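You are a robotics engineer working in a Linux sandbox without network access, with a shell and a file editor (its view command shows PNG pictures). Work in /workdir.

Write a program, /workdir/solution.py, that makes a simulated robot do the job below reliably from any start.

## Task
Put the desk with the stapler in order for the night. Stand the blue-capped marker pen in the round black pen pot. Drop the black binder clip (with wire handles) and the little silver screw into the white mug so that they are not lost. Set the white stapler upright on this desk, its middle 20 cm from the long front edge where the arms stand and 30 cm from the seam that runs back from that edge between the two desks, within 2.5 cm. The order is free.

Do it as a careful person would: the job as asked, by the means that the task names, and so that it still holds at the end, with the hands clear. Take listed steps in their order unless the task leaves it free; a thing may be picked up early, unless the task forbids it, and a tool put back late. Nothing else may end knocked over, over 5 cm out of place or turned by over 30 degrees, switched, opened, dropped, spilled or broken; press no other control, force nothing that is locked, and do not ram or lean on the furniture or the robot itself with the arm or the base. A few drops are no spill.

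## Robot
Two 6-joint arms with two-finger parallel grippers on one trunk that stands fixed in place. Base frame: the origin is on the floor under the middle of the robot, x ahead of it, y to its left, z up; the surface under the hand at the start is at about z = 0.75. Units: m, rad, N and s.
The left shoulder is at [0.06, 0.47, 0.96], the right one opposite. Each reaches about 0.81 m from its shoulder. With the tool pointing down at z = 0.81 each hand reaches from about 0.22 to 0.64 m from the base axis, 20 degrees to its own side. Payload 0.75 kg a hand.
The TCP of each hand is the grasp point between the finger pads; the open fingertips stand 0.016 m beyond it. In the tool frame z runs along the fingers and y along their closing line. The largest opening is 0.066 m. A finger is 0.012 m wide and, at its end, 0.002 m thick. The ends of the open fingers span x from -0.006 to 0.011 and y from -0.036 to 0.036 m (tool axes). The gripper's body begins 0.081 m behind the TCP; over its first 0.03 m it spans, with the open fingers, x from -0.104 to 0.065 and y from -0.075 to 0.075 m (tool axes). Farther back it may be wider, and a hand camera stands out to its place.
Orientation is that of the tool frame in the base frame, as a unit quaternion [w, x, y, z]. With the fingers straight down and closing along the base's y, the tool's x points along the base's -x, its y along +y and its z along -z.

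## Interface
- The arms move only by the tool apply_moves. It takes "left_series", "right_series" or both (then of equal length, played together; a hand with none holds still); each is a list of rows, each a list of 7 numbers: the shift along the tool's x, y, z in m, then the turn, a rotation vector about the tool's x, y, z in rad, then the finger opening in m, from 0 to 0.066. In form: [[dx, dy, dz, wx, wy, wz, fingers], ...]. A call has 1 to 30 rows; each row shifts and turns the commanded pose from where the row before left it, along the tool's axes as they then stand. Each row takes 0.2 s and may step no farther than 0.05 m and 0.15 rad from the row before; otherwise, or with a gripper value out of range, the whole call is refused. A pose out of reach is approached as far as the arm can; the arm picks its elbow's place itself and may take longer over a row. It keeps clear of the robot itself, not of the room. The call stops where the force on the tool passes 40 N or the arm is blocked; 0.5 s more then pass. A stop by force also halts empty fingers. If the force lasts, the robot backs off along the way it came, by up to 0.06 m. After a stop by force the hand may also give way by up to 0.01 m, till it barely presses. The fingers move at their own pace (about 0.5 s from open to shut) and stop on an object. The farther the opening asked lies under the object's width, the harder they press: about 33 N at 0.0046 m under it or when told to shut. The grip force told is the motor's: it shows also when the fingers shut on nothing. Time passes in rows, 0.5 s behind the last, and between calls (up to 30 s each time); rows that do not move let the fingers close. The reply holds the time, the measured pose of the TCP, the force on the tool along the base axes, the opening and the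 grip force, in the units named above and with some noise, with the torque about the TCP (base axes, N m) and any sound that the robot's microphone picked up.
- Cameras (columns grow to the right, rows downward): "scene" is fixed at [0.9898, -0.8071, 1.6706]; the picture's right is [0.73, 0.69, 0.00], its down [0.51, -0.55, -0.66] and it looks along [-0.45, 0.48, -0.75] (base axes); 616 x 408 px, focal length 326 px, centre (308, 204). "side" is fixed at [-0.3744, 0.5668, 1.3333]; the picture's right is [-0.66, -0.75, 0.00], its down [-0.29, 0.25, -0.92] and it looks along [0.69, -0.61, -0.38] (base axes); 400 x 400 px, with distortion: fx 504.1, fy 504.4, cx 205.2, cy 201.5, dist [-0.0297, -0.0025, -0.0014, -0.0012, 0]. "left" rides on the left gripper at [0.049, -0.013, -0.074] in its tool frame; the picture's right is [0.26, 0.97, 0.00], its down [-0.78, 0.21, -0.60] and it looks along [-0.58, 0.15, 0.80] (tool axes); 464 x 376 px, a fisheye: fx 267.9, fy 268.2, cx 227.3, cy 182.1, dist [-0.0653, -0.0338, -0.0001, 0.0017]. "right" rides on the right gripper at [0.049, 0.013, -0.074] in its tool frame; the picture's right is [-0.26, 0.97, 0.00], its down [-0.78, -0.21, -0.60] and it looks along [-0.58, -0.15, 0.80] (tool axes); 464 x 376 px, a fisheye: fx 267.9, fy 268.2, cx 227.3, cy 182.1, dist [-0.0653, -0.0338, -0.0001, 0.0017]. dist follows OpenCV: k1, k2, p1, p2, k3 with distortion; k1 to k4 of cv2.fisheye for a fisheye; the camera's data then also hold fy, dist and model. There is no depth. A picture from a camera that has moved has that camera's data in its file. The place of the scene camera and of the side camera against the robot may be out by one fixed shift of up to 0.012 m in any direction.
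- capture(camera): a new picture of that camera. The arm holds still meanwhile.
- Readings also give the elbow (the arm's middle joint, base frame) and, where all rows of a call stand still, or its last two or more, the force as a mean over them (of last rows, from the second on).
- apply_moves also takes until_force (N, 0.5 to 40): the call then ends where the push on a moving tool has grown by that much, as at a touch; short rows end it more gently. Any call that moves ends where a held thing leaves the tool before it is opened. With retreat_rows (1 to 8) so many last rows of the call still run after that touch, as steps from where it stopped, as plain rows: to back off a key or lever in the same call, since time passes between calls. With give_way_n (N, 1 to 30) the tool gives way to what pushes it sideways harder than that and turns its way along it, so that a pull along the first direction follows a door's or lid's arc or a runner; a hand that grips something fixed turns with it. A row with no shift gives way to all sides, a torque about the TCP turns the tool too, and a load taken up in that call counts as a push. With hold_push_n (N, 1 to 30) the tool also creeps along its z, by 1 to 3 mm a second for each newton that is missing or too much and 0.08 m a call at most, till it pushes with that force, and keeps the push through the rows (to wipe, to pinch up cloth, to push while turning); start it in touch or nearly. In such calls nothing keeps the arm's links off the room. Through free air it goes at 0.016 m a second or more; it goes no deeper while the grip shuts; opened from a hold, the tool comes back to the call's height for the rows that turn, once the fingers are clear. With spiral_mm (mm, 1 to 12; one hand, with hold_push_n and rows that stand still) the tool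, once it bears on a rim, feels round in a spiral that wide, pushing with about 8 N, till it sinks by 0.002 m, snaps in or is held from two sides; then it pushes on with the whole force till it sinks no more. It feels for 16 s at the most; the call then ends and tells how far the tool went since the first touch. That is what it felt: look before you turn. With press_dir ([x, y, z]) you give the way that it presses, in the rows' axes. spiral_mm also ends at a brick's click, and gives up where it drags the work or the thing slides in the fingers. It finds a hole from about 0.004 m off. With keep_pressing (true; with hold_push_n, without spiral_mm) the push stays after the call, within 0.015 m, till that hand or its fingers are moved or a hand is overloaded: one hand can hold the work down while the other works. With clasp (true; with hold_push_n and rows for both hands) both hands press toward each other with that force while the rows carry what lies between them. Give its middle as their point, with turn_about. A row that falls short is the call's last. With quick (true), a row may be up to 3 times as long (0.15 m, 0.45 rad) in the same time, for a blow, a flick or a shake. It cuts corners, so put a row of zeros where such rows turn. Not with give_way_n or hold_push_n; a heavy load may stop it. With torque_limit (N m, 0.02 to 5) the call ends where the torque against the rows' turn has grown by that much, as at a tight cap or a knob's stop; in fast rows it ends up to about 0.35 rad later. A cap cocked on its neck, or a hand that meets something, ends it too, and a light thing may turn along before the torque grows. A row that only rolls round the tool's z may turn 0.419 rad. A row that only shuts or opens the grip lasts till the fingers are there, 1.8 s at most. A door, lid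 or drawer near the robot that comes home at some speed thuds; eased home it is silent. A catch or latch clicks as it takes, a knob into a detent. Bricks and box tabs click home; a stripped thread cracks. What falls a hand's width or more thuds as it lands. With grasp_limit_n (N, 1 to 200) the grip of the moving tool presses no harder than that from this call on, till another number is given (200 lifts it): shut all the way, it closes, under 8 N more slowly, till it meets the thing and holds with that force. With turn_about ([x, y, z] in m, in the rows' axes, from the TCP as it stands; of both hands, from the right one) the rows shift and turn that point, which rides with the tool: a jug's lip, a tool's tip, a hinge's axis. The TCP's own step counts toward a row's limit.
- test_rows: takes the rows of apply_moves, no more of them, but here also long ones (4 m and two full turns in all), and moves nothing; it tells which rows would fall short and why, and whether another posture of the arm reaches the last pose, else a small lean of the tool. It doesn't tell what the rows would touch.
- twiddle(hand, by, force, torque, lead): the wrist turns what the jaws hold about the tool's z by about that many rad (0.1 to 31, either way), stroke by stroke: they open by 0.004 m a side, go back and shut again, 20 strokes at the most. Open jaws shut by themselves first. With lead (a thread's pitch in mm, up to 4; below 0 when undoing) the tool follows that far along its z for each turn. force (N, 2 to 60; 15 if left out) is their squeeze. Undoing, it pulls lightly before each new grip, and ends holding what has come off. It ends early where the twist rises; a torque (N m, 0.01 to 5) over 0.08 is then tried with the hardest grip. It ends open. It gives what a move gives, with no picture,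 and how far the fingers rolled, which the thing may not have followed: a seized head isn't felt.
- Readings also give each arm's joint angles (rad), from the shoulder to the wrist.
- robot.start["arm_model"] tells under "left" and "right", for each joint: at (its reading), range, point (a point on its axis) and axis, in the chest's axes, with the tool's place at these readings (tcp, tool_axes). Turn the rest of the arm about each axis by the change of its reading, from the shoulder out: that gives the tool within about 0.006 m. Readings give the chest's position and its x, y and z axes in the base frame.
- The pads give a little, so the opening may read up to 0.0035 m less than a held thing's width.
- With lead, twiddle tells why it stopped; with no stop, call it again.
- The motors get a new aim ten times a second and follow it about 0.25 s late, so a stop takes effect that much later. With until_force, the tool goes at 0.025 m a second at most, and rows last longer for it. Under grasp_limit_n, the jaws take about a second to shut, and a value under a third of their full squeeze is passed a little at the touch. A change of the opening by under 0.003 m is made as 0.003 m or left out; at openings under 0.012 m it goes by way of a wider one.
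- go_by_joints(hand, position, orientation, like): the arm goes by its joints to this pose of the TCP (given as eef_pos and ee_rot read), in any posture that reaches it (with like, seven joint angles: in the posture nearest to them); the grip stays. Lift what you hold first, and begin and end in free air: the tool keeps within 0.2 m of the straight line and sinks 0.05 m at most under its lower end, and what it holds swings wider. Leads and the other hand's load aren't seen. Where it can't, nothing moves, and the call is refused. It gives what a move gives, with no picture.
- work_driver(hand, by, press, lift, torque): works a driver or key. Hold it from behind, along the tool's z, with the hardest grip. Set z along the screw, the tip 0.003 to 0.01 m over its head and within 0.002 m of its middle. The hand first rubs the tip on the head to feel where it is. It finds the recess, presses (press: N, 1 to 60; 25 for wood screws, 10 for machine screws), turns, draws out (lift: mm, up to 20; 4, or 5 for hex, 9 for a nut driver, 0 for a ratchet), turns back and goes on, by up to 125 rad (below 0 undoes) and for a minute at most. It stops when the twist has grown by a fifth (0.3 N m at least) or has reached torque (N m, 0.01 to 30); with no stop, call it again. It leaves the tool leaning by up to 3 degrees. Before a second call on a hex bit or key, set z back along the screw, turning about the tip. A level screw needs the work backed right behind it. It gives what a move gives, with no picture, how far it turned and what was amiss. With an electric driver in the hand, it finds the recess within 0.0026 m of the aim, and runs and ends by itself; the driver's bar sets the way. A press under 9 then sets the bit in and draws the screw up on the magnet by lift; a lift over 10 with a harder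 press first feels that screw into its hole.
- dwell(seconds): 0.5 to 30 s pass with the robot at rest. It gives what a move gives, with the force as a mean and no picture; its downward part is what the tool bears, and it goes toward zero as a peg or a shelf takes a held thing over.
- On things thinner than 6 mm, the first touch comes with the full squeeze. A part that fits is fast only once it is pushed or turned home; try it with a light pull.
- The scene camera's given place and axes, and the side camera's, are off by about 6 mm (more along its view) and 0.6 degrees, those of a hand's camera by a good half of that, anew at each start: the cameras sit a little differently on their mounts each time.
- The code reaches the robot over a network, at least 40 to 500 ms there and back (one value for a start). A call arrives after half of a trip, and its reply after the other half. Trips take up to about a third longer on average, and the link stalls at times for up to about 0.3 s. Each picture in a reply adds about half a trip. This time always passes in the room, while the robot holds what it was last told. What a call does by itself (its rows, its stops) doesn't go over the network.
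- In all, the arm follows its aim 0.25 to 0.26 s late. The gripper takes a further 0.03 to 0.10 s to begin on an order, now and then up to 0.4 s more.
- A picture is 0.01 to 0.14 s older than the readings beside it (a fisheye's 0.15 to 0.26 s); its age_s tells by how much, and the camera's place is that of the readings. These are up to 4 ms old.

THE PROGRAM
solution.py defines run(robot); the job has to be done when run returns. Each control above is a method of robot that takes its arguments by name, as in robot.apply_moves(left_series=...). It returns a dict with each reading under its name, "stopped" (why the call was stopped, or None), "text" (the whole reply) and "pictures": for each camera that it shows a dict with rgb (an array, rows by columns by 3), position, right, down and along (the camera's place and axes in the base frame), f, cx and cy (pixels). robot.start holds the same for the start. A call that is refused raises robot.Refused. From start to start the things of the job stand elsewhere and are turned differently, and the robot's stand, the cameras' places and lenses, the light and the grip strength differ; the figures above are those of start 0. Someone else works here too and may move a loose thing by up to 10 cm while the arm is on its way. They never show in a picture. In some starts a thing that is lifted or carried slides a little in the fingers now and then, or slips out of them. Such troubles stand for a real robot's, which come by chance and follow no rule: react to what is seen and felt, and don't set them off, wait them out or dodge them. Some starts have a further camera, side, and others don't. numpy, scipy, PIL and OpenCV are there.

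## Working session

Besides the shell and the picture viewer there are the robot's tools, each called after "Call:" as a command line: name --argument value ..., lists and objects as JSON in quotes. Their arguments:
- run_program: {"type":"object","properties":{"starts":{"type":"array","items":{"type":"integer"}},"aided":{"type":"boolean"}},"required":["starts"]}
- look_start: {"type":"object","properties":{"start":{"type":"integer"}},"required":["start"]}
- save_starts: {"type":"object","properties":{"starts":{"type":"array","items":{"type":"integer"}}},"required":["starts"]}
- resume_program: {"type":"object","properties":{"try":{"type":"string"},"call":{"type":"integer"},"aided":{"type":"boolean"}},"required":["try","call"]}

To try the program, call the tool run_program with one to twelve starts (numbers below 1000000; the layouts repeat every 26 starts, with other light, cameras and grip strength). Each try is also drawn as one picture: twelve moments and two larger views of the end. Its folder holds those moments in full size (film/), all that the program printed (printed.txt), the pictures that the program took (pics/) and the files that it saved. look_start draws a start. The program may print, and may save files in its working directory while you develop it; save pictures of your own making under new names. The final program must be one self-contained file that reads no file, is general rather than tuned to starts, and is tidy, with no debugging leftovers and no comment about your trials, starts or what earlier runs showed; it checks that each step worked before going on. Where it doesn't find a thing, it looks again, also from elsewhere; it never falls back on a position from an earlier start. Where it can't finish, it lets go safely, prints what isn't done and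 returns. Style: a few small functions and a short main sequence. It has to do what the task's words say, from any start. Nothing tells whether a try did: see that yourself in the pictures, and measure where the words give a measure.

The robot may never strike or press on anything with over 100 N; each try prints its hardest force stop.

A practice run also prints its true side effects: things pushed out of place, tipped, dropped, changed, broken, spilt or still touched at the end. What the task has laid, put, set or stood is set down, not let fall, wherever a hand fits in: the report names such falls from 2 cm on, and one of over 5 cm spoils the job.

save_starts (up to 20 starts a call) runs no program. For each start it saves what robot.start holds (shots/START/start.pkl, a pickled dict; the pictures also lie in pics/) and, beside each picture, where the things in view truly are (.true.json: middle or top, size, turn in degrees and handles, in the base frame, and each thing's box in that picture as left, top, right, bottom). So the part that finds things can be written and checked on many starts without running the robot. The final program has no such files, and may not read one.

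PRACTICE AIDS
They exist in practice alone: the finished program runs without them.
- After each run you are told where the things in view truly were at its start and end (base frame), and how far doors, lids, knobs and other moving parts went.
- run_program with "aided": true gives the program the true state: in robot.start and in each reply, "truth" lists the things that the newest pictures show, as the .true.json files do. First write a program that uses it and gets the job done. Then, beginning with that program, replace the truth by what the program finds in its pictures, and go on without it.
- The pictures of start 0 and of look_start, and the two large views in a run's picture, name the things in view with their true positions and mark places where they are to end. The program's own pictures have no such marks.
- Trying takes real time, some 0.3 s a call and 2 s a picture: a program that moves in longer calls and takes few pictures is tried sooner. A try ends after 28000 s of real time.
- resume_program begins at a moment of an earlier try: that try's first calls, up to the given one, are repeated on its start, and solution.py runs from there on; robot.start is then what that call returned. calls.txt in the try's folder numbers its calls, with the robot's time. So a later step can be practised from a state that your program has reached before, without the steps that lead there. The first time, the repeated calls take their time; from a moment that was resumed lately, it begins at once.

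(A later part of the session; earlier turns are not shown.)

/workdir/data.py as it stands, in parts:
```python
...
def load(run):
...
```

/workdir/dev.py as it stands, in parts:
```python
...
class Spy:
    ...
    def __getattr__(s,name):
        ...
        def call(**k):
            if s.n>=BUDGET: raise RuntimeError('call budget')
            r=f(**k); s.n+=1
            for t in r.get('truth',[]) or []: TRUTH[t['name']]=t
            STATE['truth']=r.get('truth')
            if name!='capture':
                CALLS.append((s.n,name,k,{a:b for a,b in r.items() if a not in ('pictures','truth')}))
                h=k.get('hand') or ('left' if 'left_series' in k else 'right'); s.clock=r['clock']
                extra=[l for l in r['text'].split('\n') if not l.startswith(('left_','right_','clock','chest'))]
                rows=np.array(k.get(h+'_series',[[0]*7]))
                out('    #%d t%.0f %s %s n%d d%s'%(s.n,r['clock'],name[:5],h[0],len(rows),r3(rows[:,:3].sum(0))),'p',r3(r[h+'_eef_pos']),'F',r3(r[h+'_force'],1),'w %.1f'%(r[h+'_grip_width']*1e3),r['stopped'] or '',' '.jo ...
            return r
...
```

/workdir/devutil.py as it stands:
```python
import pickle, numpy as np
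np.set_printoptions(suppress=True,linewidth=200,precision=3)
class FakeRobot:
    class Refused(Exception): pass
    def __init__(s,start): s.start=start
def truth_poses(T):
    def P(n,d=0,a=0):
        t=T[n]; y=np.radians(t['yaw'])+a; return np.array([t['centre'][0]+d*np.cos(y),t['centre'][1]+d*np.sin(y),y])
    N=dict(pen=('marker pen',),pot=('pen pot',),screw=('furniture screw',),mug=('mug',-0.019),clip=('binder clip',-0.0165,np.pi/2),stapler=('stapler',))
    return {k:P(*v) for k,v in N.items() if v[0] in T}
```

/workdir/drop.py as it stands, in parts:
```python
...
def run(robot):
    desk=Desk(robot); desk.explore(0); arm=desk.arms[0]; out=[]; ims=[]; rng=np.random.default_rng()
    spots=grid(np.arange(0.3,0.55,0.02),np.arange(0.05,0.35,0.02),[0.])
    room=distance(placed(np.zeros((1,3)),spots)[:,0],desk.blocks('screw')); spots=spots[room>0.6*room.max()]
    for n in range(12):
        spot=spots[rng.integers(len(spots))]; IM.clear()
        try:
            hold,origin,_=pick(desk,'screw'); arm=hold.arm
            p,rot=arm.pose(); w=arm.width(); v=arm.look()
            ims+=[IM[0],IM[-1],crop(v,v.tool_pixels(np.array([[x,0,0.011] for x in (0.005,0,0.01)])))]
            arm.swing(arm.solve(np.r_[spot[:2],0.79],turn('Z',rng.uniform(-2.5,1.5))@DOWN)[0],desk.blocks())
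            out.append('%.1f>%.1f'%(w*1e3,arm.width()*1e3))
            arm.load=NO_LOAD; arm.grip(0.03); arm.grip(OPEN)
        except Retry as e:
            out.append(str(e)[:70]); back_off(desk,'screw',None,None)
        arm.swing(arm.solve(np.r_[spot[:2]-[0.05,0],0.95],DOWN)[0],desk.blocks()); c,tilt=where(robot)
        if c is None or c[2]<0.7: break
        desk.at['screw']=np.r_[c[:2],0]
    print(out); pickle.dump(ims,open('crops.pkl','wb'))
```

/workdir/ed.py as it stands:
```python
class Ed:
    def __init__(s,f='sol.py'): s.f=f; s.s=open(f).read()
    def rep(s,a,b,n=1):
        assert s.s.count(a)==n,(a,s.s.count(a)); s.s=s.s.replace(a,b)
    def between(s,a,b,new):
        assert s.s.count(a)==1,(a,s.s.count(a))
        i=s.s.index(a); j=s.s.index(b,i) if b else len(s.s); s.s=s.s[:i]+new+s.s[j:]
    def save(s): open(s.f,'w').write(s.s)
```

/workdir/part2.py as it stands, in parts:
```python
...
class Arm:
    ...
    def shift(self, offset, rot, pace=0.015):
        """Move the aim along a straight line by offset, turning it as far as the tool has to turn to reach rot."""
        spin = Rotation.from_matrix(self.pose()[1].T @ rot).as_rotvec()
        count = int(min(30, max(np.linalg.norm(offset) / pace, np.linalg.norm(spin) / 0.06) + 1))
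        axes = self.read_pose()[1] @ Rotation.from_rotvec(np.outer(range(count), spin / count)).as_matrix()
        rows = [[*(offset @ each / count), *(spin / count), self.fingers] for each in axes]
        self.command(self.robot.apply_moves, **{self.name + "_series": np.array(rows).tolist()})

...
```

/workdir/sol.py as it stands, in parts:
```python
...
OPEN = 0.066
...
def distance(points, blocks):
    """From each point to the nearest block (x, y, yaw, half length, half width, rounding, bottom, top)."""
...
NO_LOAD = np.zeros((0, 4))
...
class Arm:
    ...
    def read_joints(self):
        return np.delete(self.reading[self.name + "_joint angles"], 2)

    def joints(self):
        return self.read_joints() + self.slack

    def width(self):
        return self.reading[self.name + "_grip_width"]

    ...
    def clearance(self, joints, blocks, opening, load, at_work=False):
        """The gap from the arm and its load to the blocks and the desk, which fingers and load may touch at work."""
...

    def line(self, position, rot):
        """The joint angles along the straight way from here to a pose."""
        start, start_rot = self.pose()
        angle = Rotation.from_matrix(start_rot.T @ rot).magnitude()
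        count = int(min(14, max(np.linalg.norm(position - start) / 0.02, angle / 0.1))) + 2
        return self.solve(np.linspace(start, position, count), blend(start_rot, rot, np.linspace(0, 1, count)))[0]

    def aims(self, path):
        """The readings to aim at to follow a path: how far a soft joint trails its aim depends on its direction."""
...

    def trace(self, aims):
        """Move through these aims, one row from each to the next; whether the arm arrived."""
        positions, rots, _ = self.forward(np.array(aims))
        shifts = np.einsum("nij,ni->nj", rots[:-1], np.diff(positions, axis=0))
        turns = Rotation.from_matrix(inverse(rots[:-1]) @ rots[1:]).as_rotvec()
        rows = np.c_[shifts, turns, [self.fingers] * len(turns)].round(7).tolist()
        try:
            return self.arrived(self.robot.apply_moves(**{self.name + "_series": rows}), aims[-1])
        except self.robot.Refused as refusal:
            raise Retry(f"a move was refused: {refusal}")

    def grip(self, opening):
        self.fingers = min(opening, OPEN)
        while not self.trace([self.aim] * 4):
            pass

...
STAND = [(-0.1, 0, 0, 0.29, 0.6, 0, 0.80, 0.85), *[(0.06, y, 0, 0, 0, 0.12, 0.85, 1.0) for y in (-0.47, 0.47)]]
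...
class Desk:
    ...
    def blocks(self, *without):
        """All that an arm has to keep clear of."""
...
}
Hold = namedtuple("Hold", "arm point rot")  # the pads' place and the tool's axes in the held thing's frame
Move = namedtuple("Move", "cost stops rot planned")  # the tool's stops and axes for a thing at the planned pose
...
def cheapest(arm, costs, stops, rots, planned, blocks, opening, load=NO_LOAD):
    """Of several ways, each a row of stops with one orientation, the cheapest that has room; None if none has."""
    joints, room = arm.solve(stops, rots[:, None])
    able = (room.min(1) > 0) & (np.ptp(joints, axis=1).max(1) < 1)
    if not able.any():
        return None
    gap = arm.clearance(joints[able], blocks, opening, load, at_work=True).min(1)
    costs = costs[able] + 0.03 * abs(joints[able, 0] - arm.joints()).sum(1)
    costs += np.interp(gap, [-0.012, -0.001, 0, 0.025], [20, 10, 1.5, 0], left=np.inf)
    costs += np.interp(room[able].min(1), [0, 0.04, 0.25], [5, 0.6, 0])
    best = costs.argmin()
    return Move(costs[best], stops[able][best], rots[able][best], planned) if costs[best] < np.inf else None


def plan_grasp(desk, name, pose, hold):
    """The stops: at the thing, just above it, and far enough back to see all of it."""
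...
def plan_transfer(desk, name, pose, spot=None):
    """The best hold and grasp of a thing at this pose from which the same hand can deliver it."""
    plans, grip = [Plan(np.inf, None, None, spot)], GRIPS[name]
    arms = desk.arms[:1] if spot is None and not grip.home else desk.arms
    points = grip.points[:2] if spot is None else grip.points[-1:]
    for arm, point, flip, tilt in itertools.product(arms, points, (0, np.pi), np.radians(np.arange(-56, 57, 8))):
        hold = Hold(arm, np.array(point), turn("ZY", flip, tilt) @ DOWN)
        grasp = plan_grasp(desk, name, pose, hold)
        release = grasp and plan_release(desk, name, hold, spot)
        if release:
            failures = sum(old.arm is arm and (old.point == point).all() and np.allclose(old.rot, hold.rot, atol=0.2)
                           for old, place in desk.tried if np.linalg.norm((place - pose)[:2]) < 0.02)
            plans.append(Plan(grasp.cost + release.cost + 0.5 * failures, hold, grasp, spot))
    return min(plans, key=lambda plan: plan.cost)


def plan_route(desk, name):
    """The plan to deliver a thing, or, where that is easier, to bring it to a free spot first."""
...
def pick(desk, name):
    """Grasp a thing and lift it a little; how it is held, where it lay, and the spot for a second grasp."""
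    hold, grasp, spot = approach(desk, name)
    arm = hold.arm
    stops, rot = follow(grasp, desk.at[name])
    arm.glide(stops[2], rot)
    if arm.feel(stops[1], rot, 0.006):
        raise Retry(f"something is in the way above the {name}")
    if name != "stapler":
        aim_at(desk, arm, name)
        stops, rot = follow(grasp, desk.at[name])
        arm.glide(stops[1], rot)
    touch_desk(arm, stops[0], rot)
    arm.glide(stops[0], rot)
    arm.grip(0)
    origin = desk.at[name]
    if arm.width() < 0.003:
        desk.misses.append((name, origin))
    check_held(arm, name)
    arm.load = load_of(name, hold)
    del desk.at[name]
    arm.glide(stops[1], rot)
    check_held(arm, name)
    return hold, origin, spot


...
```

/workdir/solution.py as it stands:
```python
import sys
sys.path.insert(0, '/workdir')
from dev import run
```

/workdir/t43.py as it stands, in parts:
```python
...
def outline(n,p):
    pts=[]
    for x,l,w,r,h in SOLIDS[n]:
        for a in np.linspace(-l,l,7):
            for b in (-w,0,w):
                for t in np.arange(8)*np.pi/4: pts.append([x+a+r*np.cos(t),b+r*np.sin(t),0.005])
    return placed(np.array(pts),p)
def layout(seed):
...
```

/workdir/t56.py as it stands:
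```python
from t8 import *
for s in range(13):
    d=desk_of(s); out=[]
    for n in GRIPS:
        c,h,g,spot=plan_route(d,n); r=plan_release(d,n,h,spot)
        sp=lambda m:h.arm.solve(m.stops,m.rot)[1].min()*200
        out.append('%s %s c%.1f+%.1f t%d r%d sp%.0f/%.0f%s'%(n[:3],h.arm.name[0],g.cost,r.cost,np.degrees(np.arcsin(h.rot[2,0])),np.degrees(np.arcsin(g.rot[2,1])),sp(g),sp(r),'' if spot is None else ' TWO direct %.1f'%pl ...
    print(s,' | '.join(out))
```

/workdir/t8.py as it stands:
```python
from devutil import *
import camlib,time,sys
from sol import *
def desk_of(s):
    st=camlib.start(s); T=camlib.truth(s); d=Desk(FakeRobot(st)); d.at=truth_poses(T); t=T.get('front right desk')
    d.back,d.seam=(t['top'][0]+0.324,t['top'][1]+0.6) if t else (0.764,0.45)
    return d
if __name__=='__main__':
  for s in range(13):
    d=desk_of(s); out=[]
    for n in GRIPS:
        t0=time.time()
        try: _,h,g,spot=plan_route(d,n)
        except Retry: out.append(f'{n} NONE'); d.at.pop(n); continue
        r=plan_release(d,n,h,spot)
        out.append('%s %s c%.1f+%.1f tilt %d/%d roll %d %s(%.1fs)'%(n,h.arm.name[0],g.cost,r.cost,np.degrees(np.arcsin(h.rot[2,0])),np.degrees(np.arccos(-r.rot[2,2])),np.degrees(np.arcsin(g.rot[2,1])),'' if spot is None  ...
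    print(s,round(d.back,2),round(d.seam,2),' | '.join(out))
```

```bash
cd /workdir && cat > t70.py <<'E'
from t43 import *
orig=sol.plan_grasp
def flipped(h): return h.rot[0,0]*h.point[0]<0
def strict(desk,name,pose,hold): return None if name=='pen' and flipped(hold) else orig(desk,name,pose,hold)
def show(d):
    try: c,h,g,spot=plan_route(d,'pen')
    except Retry: return None,'NONE'
    return h,'%s c%.1f pt%d t%d %s'%(h.arm.name[0],c,h.point[0]*1e3,np.degrees(np.arcsin(h.rot[2,0])),'' if spot is None else 'TWO')
n=0
for seed in range(120):
    d,g=layout(seed)
    if seed%2:
        for _ in range(50):
            a=g.uniform(0,6.28); r=g.uniform(0.04,0.1); p=d.at['pen']+[r*np.cos(a),r*np.sin(a),g.uniform(-.25,.25)]; o=outline('pen',p)
            if distance(o,d.blocks('pen')).min()>0.015 and o[:,0].min()>max(0.17,d.back-0.6): d.at['pen']=p; break
    sol.plan_grasp=orig; h,s=show(d); n+='TWO' in s
    if h is None or flipped(h):
        sol.plan_grasp=strict; print(seed,d.at['pen'].round(2),s,'->',show(d)[1],flush=True)
print('two',n)
E
time python3 t70.py
```

```text
76 [ 0.17  0.1  -1.71] NONE -> NONE
116 [ 0.27 -0.16  0.87] r c4.0 pt46 t24  -> r c4.3 pt46 t-24 
two 5
real	0m47.728s
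user	0m44.746s
sys	0m3.159s
```

```bash
cd /workdir && cat > t71.py <<'E'
import glob,re,collections,numpy as np
Z=collections.defaultdict(list)
for f in sorted(glob.glob('runs/*/trace.txt')):
    if int(f[5:8])<17: continue
    name=None; state=0
    for l in open(f):
        if l.startswith('PLAN'): name=l.split()[1]; state=1
        elif state==1 and l.startswith('  feel True'): state=2
        elif state==2 and l.startswith('  glide off'): Z[name].append(eval(l.split()[-1])); state=0
for n,z in Z.items(): z=np.array(z); print(n,len(z),sorted(collections.Counter(z[:,2].tolist()).items()),'xy',np.percentile(np.hypot(z[:,0],z[:,1]),[50,90,100]))
E
python3 t71.py; for r in 017_start59 019_start111 020_start137 028_start163; do echo $r; awk '/PLAN screw/{f=1} /PICKED screw/{if(f)exit} f' runs/$r/trace.txt | grep -v "# miss" | grep -B3 -A4 "feel True" | cut -c1-80|tail -8; done
```

```text
pen 54 [(-1, 26), (0, 15), (1, 7), (2, 5), (3, 1)] xy [1.         2.23606798 3.        ]
screw 56 [(-2, 1), (-1, 23), (0, 20), (1, 10), (2, 2)] xy [1.         2.23606798 3.60555128]
clip 58 [(-2, 2), (-1, 24), (0, 20), (1, 6), (2, 5), (3, 1)] xy [1.         1.58994949 3.16227766]
stapler 54 [(-6, 1), (-4, 2), (-3, 2), (-2, 1), (-1, 9), (0, 11), (1, 9), (2, 9), (3, 7), (4, 3)] xy [1.         2.16524758 2.23606798]
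017_start59
    #162 t212 apply l n2 d(-1,-0,3) p (238,381,763) F (2,0,10) w 31.8  
    #163 t213 apply l n2 d(-1,-0,3) p (238,381,763) F (-1,2,29) w 31.8  
    #164 t214 apply l n2 d(-1,1,-4) p (238,382,763) F (-3,2,17) w 31.8  
  feel True off (0,1,15) herr (-0)
    #165 t215 apply l n2 d(-8,2,-8) p (240,380,764) F (-6,4,-7) w 31.8  
  glide off (2,-2,1)
    #166 t216 apply l n3 d(0,0,0) p (240,380,764) F (-3,2,0) w 10.9  
    #167 t218 apply l n4 d(13,-2,-21) p (237,381,788) F (10,-6,-10) w 9.8  
019_start111
    #403 t592 apply l n2 d(1,-0,3) p (224,394,765) F (5,-1,7) w 31.7  
    #404 t593 apply l n2 d(1,-1,3) p (224,395,763) F (0,-1,22) w 32.0  
    #405 t594 apply l n2 d(2,2,-2) p (224,395,764) F (-0,1,16) w 32.0  
  feel True off (1,-1,15) herr (0)
    #406 t595 apply l n2 d(-1,-1,-4) p (222,396,764) F (0,1,-4) w 31.7  
  glide off (-0,0,-1)
    #407 t596 apply l n3 d(0,0,0) p (224,395,766) F (-1,0,2) w 4.6  
    #408 t598 apply l n4 d(-4,6,-26) p (223,395,787) F (-3,1,-12) w 4.6  
020_start137
    #157 t226 apply l n2 d(8,-4,6) p (239,380,763) F (5,-6,11) w 32.0  
    #158 t227 apply l n2 d(0,0,3) p (239,380,763) F (3,-7,27) w 32.0  
    #159 t228 apply l n2 d(-3,2,-4) p (240,380,763) F (-1,-2,17) w 32.0  
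  feel True off (2,-1,16) herr (-0)
    #160 t230 apply l n2 d(1,-0,-5) p (238,382,764) F (2,-2,-5) w 32.0  
  glide off (0,0,0)
    #161 t232 apply l n3 d(0,0,0) p (238,382,764) F (1,-2,0) w 11.2  
    #162 t233 apply l n4 d(-2,2,-28) p (238,381,787) F (-3,2,-12) w 11.2  
028_start163
    #299 t445 apply l n2 d(-0,-0,3) p (244,387,765) F (4,-2,8) w 31.9  left join
    #300 t446 apply l n2 d(-0,-0,3) p (244,387,765) F (4,-2,7) w 31.9  left join
    #301 t447 apply l n2 d(-1,1,-5) p (242,388,766) F (6,-2,-9) w 31.9  left joi
  feel True off (-2,1,15) herr (-2)
    #302 t448 apply l n2 d(-9,6,-8) p (245,386,770) F (-2,2,-11) w 31.9  left jo
    #303 t449 apply l n2 d(12,-7,10) p (243,388,768) F (4,-4,6) w 31.9  left joi
  glide off (-0,1,1)
    #304 t451 apply l n3 d(0,0,0) p (242,388,768) F (2,-1,8) w 10.3  left joints
```

```bash
cd /workdir && cat > t72.py <<'E'
import glob,pickle,numpy as np,sol,camlib
from devutil import *
for f in sorted(glob.glob('runs/*/calls.pkl')):
    C=pickle.load(open(f,'rb')); st=pickle.load(open(f.replace('calls','views'),'rb'))[0] if glob.glob(f.replace('calls','views')) else None
    if st is None: continue
    A={h:sol.Arm(FakeRobot(st),h) for h in ('left','right')}; free=[]; held=[]
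    for n,name,k,r in C:
        if name!='apply_moves': continue
        h='left' if 'left_series' in k else 'right'; a=A[h]; a.reading=r
        sol.DESK=0; g=a.clearance(a.read_joints(),sol.STAND[:1],a.width(),sol.NO_LOAD); sol.DESK=0.75
        (held if '[0.0, 0.0]' in r['text'] else free).append((round(float(g*1e3),1),n))
    held=[x for x in held if x[0]<40]
    if held or min(free)[0]<12: print(f.split('/')[1],'free min',min(free),'flagged',held[:8])
E
python3 t72.py
```

```text
008_start6 free min (2.1, 127) flagged []
014_start6 free min (2.5, 146) flagged []
015_start12 free min (8.1, 72) flagged []
016_start36 free min (11.1, 67) flagged []
017_start58 free min (5.5, 156) flagged []
017_start59 free min (0.4, 164) flagged []
017_start62 free min (10.1, 70) flagged []
019_start84 free min (5.8, 194) flagged []
020_start136 free min (5.3, 163) flagged []
020_start137 free min (1.1, 160) flagged []
020_start142 free min (9.0, 70) flagged []
028_start163 free min (-7.9, 300) flagged [(-8.5, 222), (-9.3, 223), (-9.3, 224)]
028_start166 free min (10.2, 67) flagged []
```

```bash
cd /workdir && cat > e18.py <<'E'
from ed import Ed
e=Ed()
e.rep('''        grasp = plan_grasp(desk, name, pose, hold)
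''','''        in_view = name != "pen" or hold.rot[0, 0] * point[0] >= 0
        grasp = in_view and plan_grasp(desk, name, pose, hold)
''')
e.rep('''    def line(self, position, rot):
''','''    def leeway(self, joints, opening):
        """The gap to where the robot, going by its readings, stops the arm short of its own base plate."""
        plate = STAND[0] + np.r_[self.shift[:2], 0, 0, 0, 0, self.shift[2], self.shift[2]]
        return self.clearance(joints - self.slack, [plate], opening, NO_LOAD, at_work=True) + 0.006

    def line(self, position, rot):
''')
e.rep('''    gap = arm.clearance(joints[able], blocks, opening, load, at_work=True).min(1)
''','''    gap = arm.clearance(joints[able], blocks, opening, load, at_work=True)
    gap = np.minimum(gap, arm.leeway(joints[able], opening)).min(1)
''')
e.rep('''    def trace(self, aims):
''','''    def trace(self, aims, **options):
''')
e.rep('''apply_moves(**{self.name + "_series": rows}), aims[-1])''','''apply_moves(**{self.name + "_series": rows}, **options), aims[-1])''')
e.rep('''    def grip(self, opening):
        self.fingers = min(opening, OPEN)
        while not self.trace([self.aim] * 4):
''','''    def grip(self, opening, **options):
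        self.fingers = min(opening, OPEN)
        while not self.trace([self.aim] * 4, **options):
''')
e.rep('''    arm.grip(0)
''','''    arm.grip(0, grasp_limit_n=GENTLY if name == "screw" else FIRMLY)
''')
e.rep('''Hold = namedtuple(''','''GENTLY, FIRMLY = 12, 200  # limits of the grip force; a hard squeeze can shoot the screw out of the fingers
Hold = namedtuple(''')
e.save()
E
python3 t56.py > before.txt; python3 e18.py && awk 'length>120' sol.py; python3 t56.py > after.txt; diff before.txt after.txt; sed -i 's/range(12)/range(8)/' drop.py; printf "import sys\nsys.path.insert(0, '/workdir')\nfrom drop import run\n" > solution.py
```

```text
2c2
< 1 pen r c0.3+3.7 t24 r0 sp53/49 | scr l c0.1+0.1 t0 r0 sp110/50 | cli l c0.1+0.1 t0 r0 sp72/50 | sta l c3.1+0.1 t-32 r8 sp9/67
---
> 1 pen r c2.3+2.2 t-16 r10 sp10/67 | scr l c0.1+0.1 t0 r0 sp110/50 | cli l c0.1+0.1 t0 r0 sp72/50 | sta l c3.1+0.1 t-32 r8 sp9/67
```

Call:
run_program --starts '[163,170]' --aided true

```text
start 163: the program ran to its end; ended at 548 s after 419 calls; force stops 0; side effects: none; picture: runs/029_start163/film.png
truly, at the start (base frame, m): marker pen middle [0.34, -0.039, 0.759], turned -101.0 degrees; pen pot middle [0.607, -0.022, 0.799], turned 107.0 degrees; furniture screw middle [0.237, 0.395, 0.756], turned 32.0 degrees; mug middle [0.378, 0.379, 0.797], turned 11.0 degrees; binder clip middle [0.463, 0.176, 0.758], turned -157.0 degrees; stapler middle [0.617, 0.193, 0.763], turned -81.0 degrees; front right desk top [0.44, -0.1, 0.75], turned -90.0 degrees
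truly, at the end (base frame, m): marker pen middle [0.34, -0.039, 0.759], turned -101.0 degrees; pen pot middle [0.607, -0.022, 0.799], turned 107.0 degrees; furniture screw middle [0.361, 0.157, 0.754], turned 71.0 degrees; mug middle [0.378, 0.379, 0.797], turned 11.0 degrees; binder clip middle [0.463, 0.176, 0.758], turned -157.0 degrees; stapler middle [0.617, 0.193, 0.763], turned -81.0 degrees; front right desk top [0.44, -0.1, 0.75], turned -90.0 degrees; stapler arm middle [0.617, 0.192, 0.792], turned to 0.0 degrees (shut 0.0, open 7.0); staple magazine middle [0.616, 0.195, 0.771], turned to -0.0 degrees (shut 0.0, open 6.0); camera ball head middle [0.694, 0.211, 0.767], turned -90.0 degrees; phone stand cradle middle [0.708, 0.112, 0.787], turned to 0.0 degrees (shut 0.0, open 50.0); ball head thumb screw middle [0.696, 0.239, 0.768], turned to 0.0 degrees (shut 0.0, open 180.0); phone stand middle [0.704, 0.109, 0.76], turned -81.0 degrees; ball head camera plate middle [0.717, 0.192, 0.767], turned to -0.0 degrees (shut 0.0, open 120.0)
truly, parts that move: stapler arm turns from 0 (shut) to 7 (open) degrees: 0 at the start, 0 to 0 on the way, 0 at the end; staple magazine turns from 0 (shut) to 6 (open) degrees: -0 at the start, -0 to -0 on the way, -0 at the end; ball head thumb screw turns from 0 (shut) to 180 (open) degrees: 0 at the start, 0 to 0 on the way, 0 at the end; phone stand cradle turns from 0 (shut) to 50 (open) degrees: 0 at the start, 0 to 0 on the way, 0 at the end; ball head camera plate turns from 0 (shut) to 120 (open) degrees: -0 at the start, -0 to -0 on the way, -0 at the end; clamp jaw slides from 0 (shut) to 32 (open) mm: -0 at the start, -0 to -0 on the way, -0 at the end
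['the screw is not in the fingers (opening 0.003 m)', '10.6>10.6', '10.3>10.3', '11.5>11.5', '12.0>12.0', '11.5>11.5', '11.5>11.5', '11.5>11.5']

start 170: the program ran to its end; ended at 596 s after 421 calls; force stops 0; side effects: none; picture: runs/029_start170/film.png
truly, at the start (base frame, m): marker pen middle [0.288, -0.04, 0.759], turned 149.0 degrees; pen pot middle [0.637, -0.041, 0.799], turned 166.0 degrees; furniture screw middle [0.337, 0.093, 0.756], turned -28.0 degrees; mug middle [0.547, 0.254, 0.797], turned -7.0 degrees; binder clip middle [0.59, 0.154, 0.758], turned -125.0 degrees; stapler middle [0.666, 0.103, 0.763], turned -81.0 degrees; front right desk top [0.49, -0.2, 0.75], turned -90.0 degrees
truly, at the end (base frame, m): marker pen middle [0.288, -0.04, 0.759], turned 149.0 degrees; pen pot middle [0.637, -0.041, 0.799], turned 166.0 degrees; furniture screw middle [0.382, 0.187, 0.754], turned -11.0 degrees; mug middle [0.547, 0.254, 0.797], turned -7.0 degrees; binder clip middle [0.59, 0.154, 0.758], turned -125.0 degrees; stapler middle [0.666, 0.103, 0.763], turned -81.0 degrees; front right desk top [0.49, -0.2, 0.75], turned -90.0 degrees; stapler arm middle [0.666, 0.102, 0.792], turned to 0.0 degrees (shut 0.0, open 7.0); staple magazine middle [0.665, 0.105, 0.771], turned to -0.0 degrees (shut 0.0, open 6.0)
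truly, parts that move: stapler arm turns from 0 (shut) to 7 (open) degrees: 0 at the start, 0 to 0 on the way, 0 at the end; staple magazine turns from 0 (shut) to 6 (open) degrees: -0 at the start, -0 to -0 on the way, -0 at the end; ball head thumb screw turns from 0 (shut) to 180 (open) degrees: 0 at the start, 0 to 0 on the way, 0 at the end; ball head camera plate turns from 0 (shut) to 120 (open) degrees: -0 at the start, -0 to -0 on the way, -0 at the end; clamp jaw slides from 0 (shut) to 32 (open) mm: -0 at the start, -0 to -0 on the way, -0 at the end; phone stand cradle turns from 0 (shut) to 50 (open) degrees: 0 at the start, 0 to 0 on the way, 0 at the end
['10.2>10.2', '12.2>11.9', 'the left arm was stopped: stopped (left hand): the held thing left the', '5.4>5.1', '11.6>11.6', '10.5>10.5', '11.6>11.6', '10.2>10.2']
```

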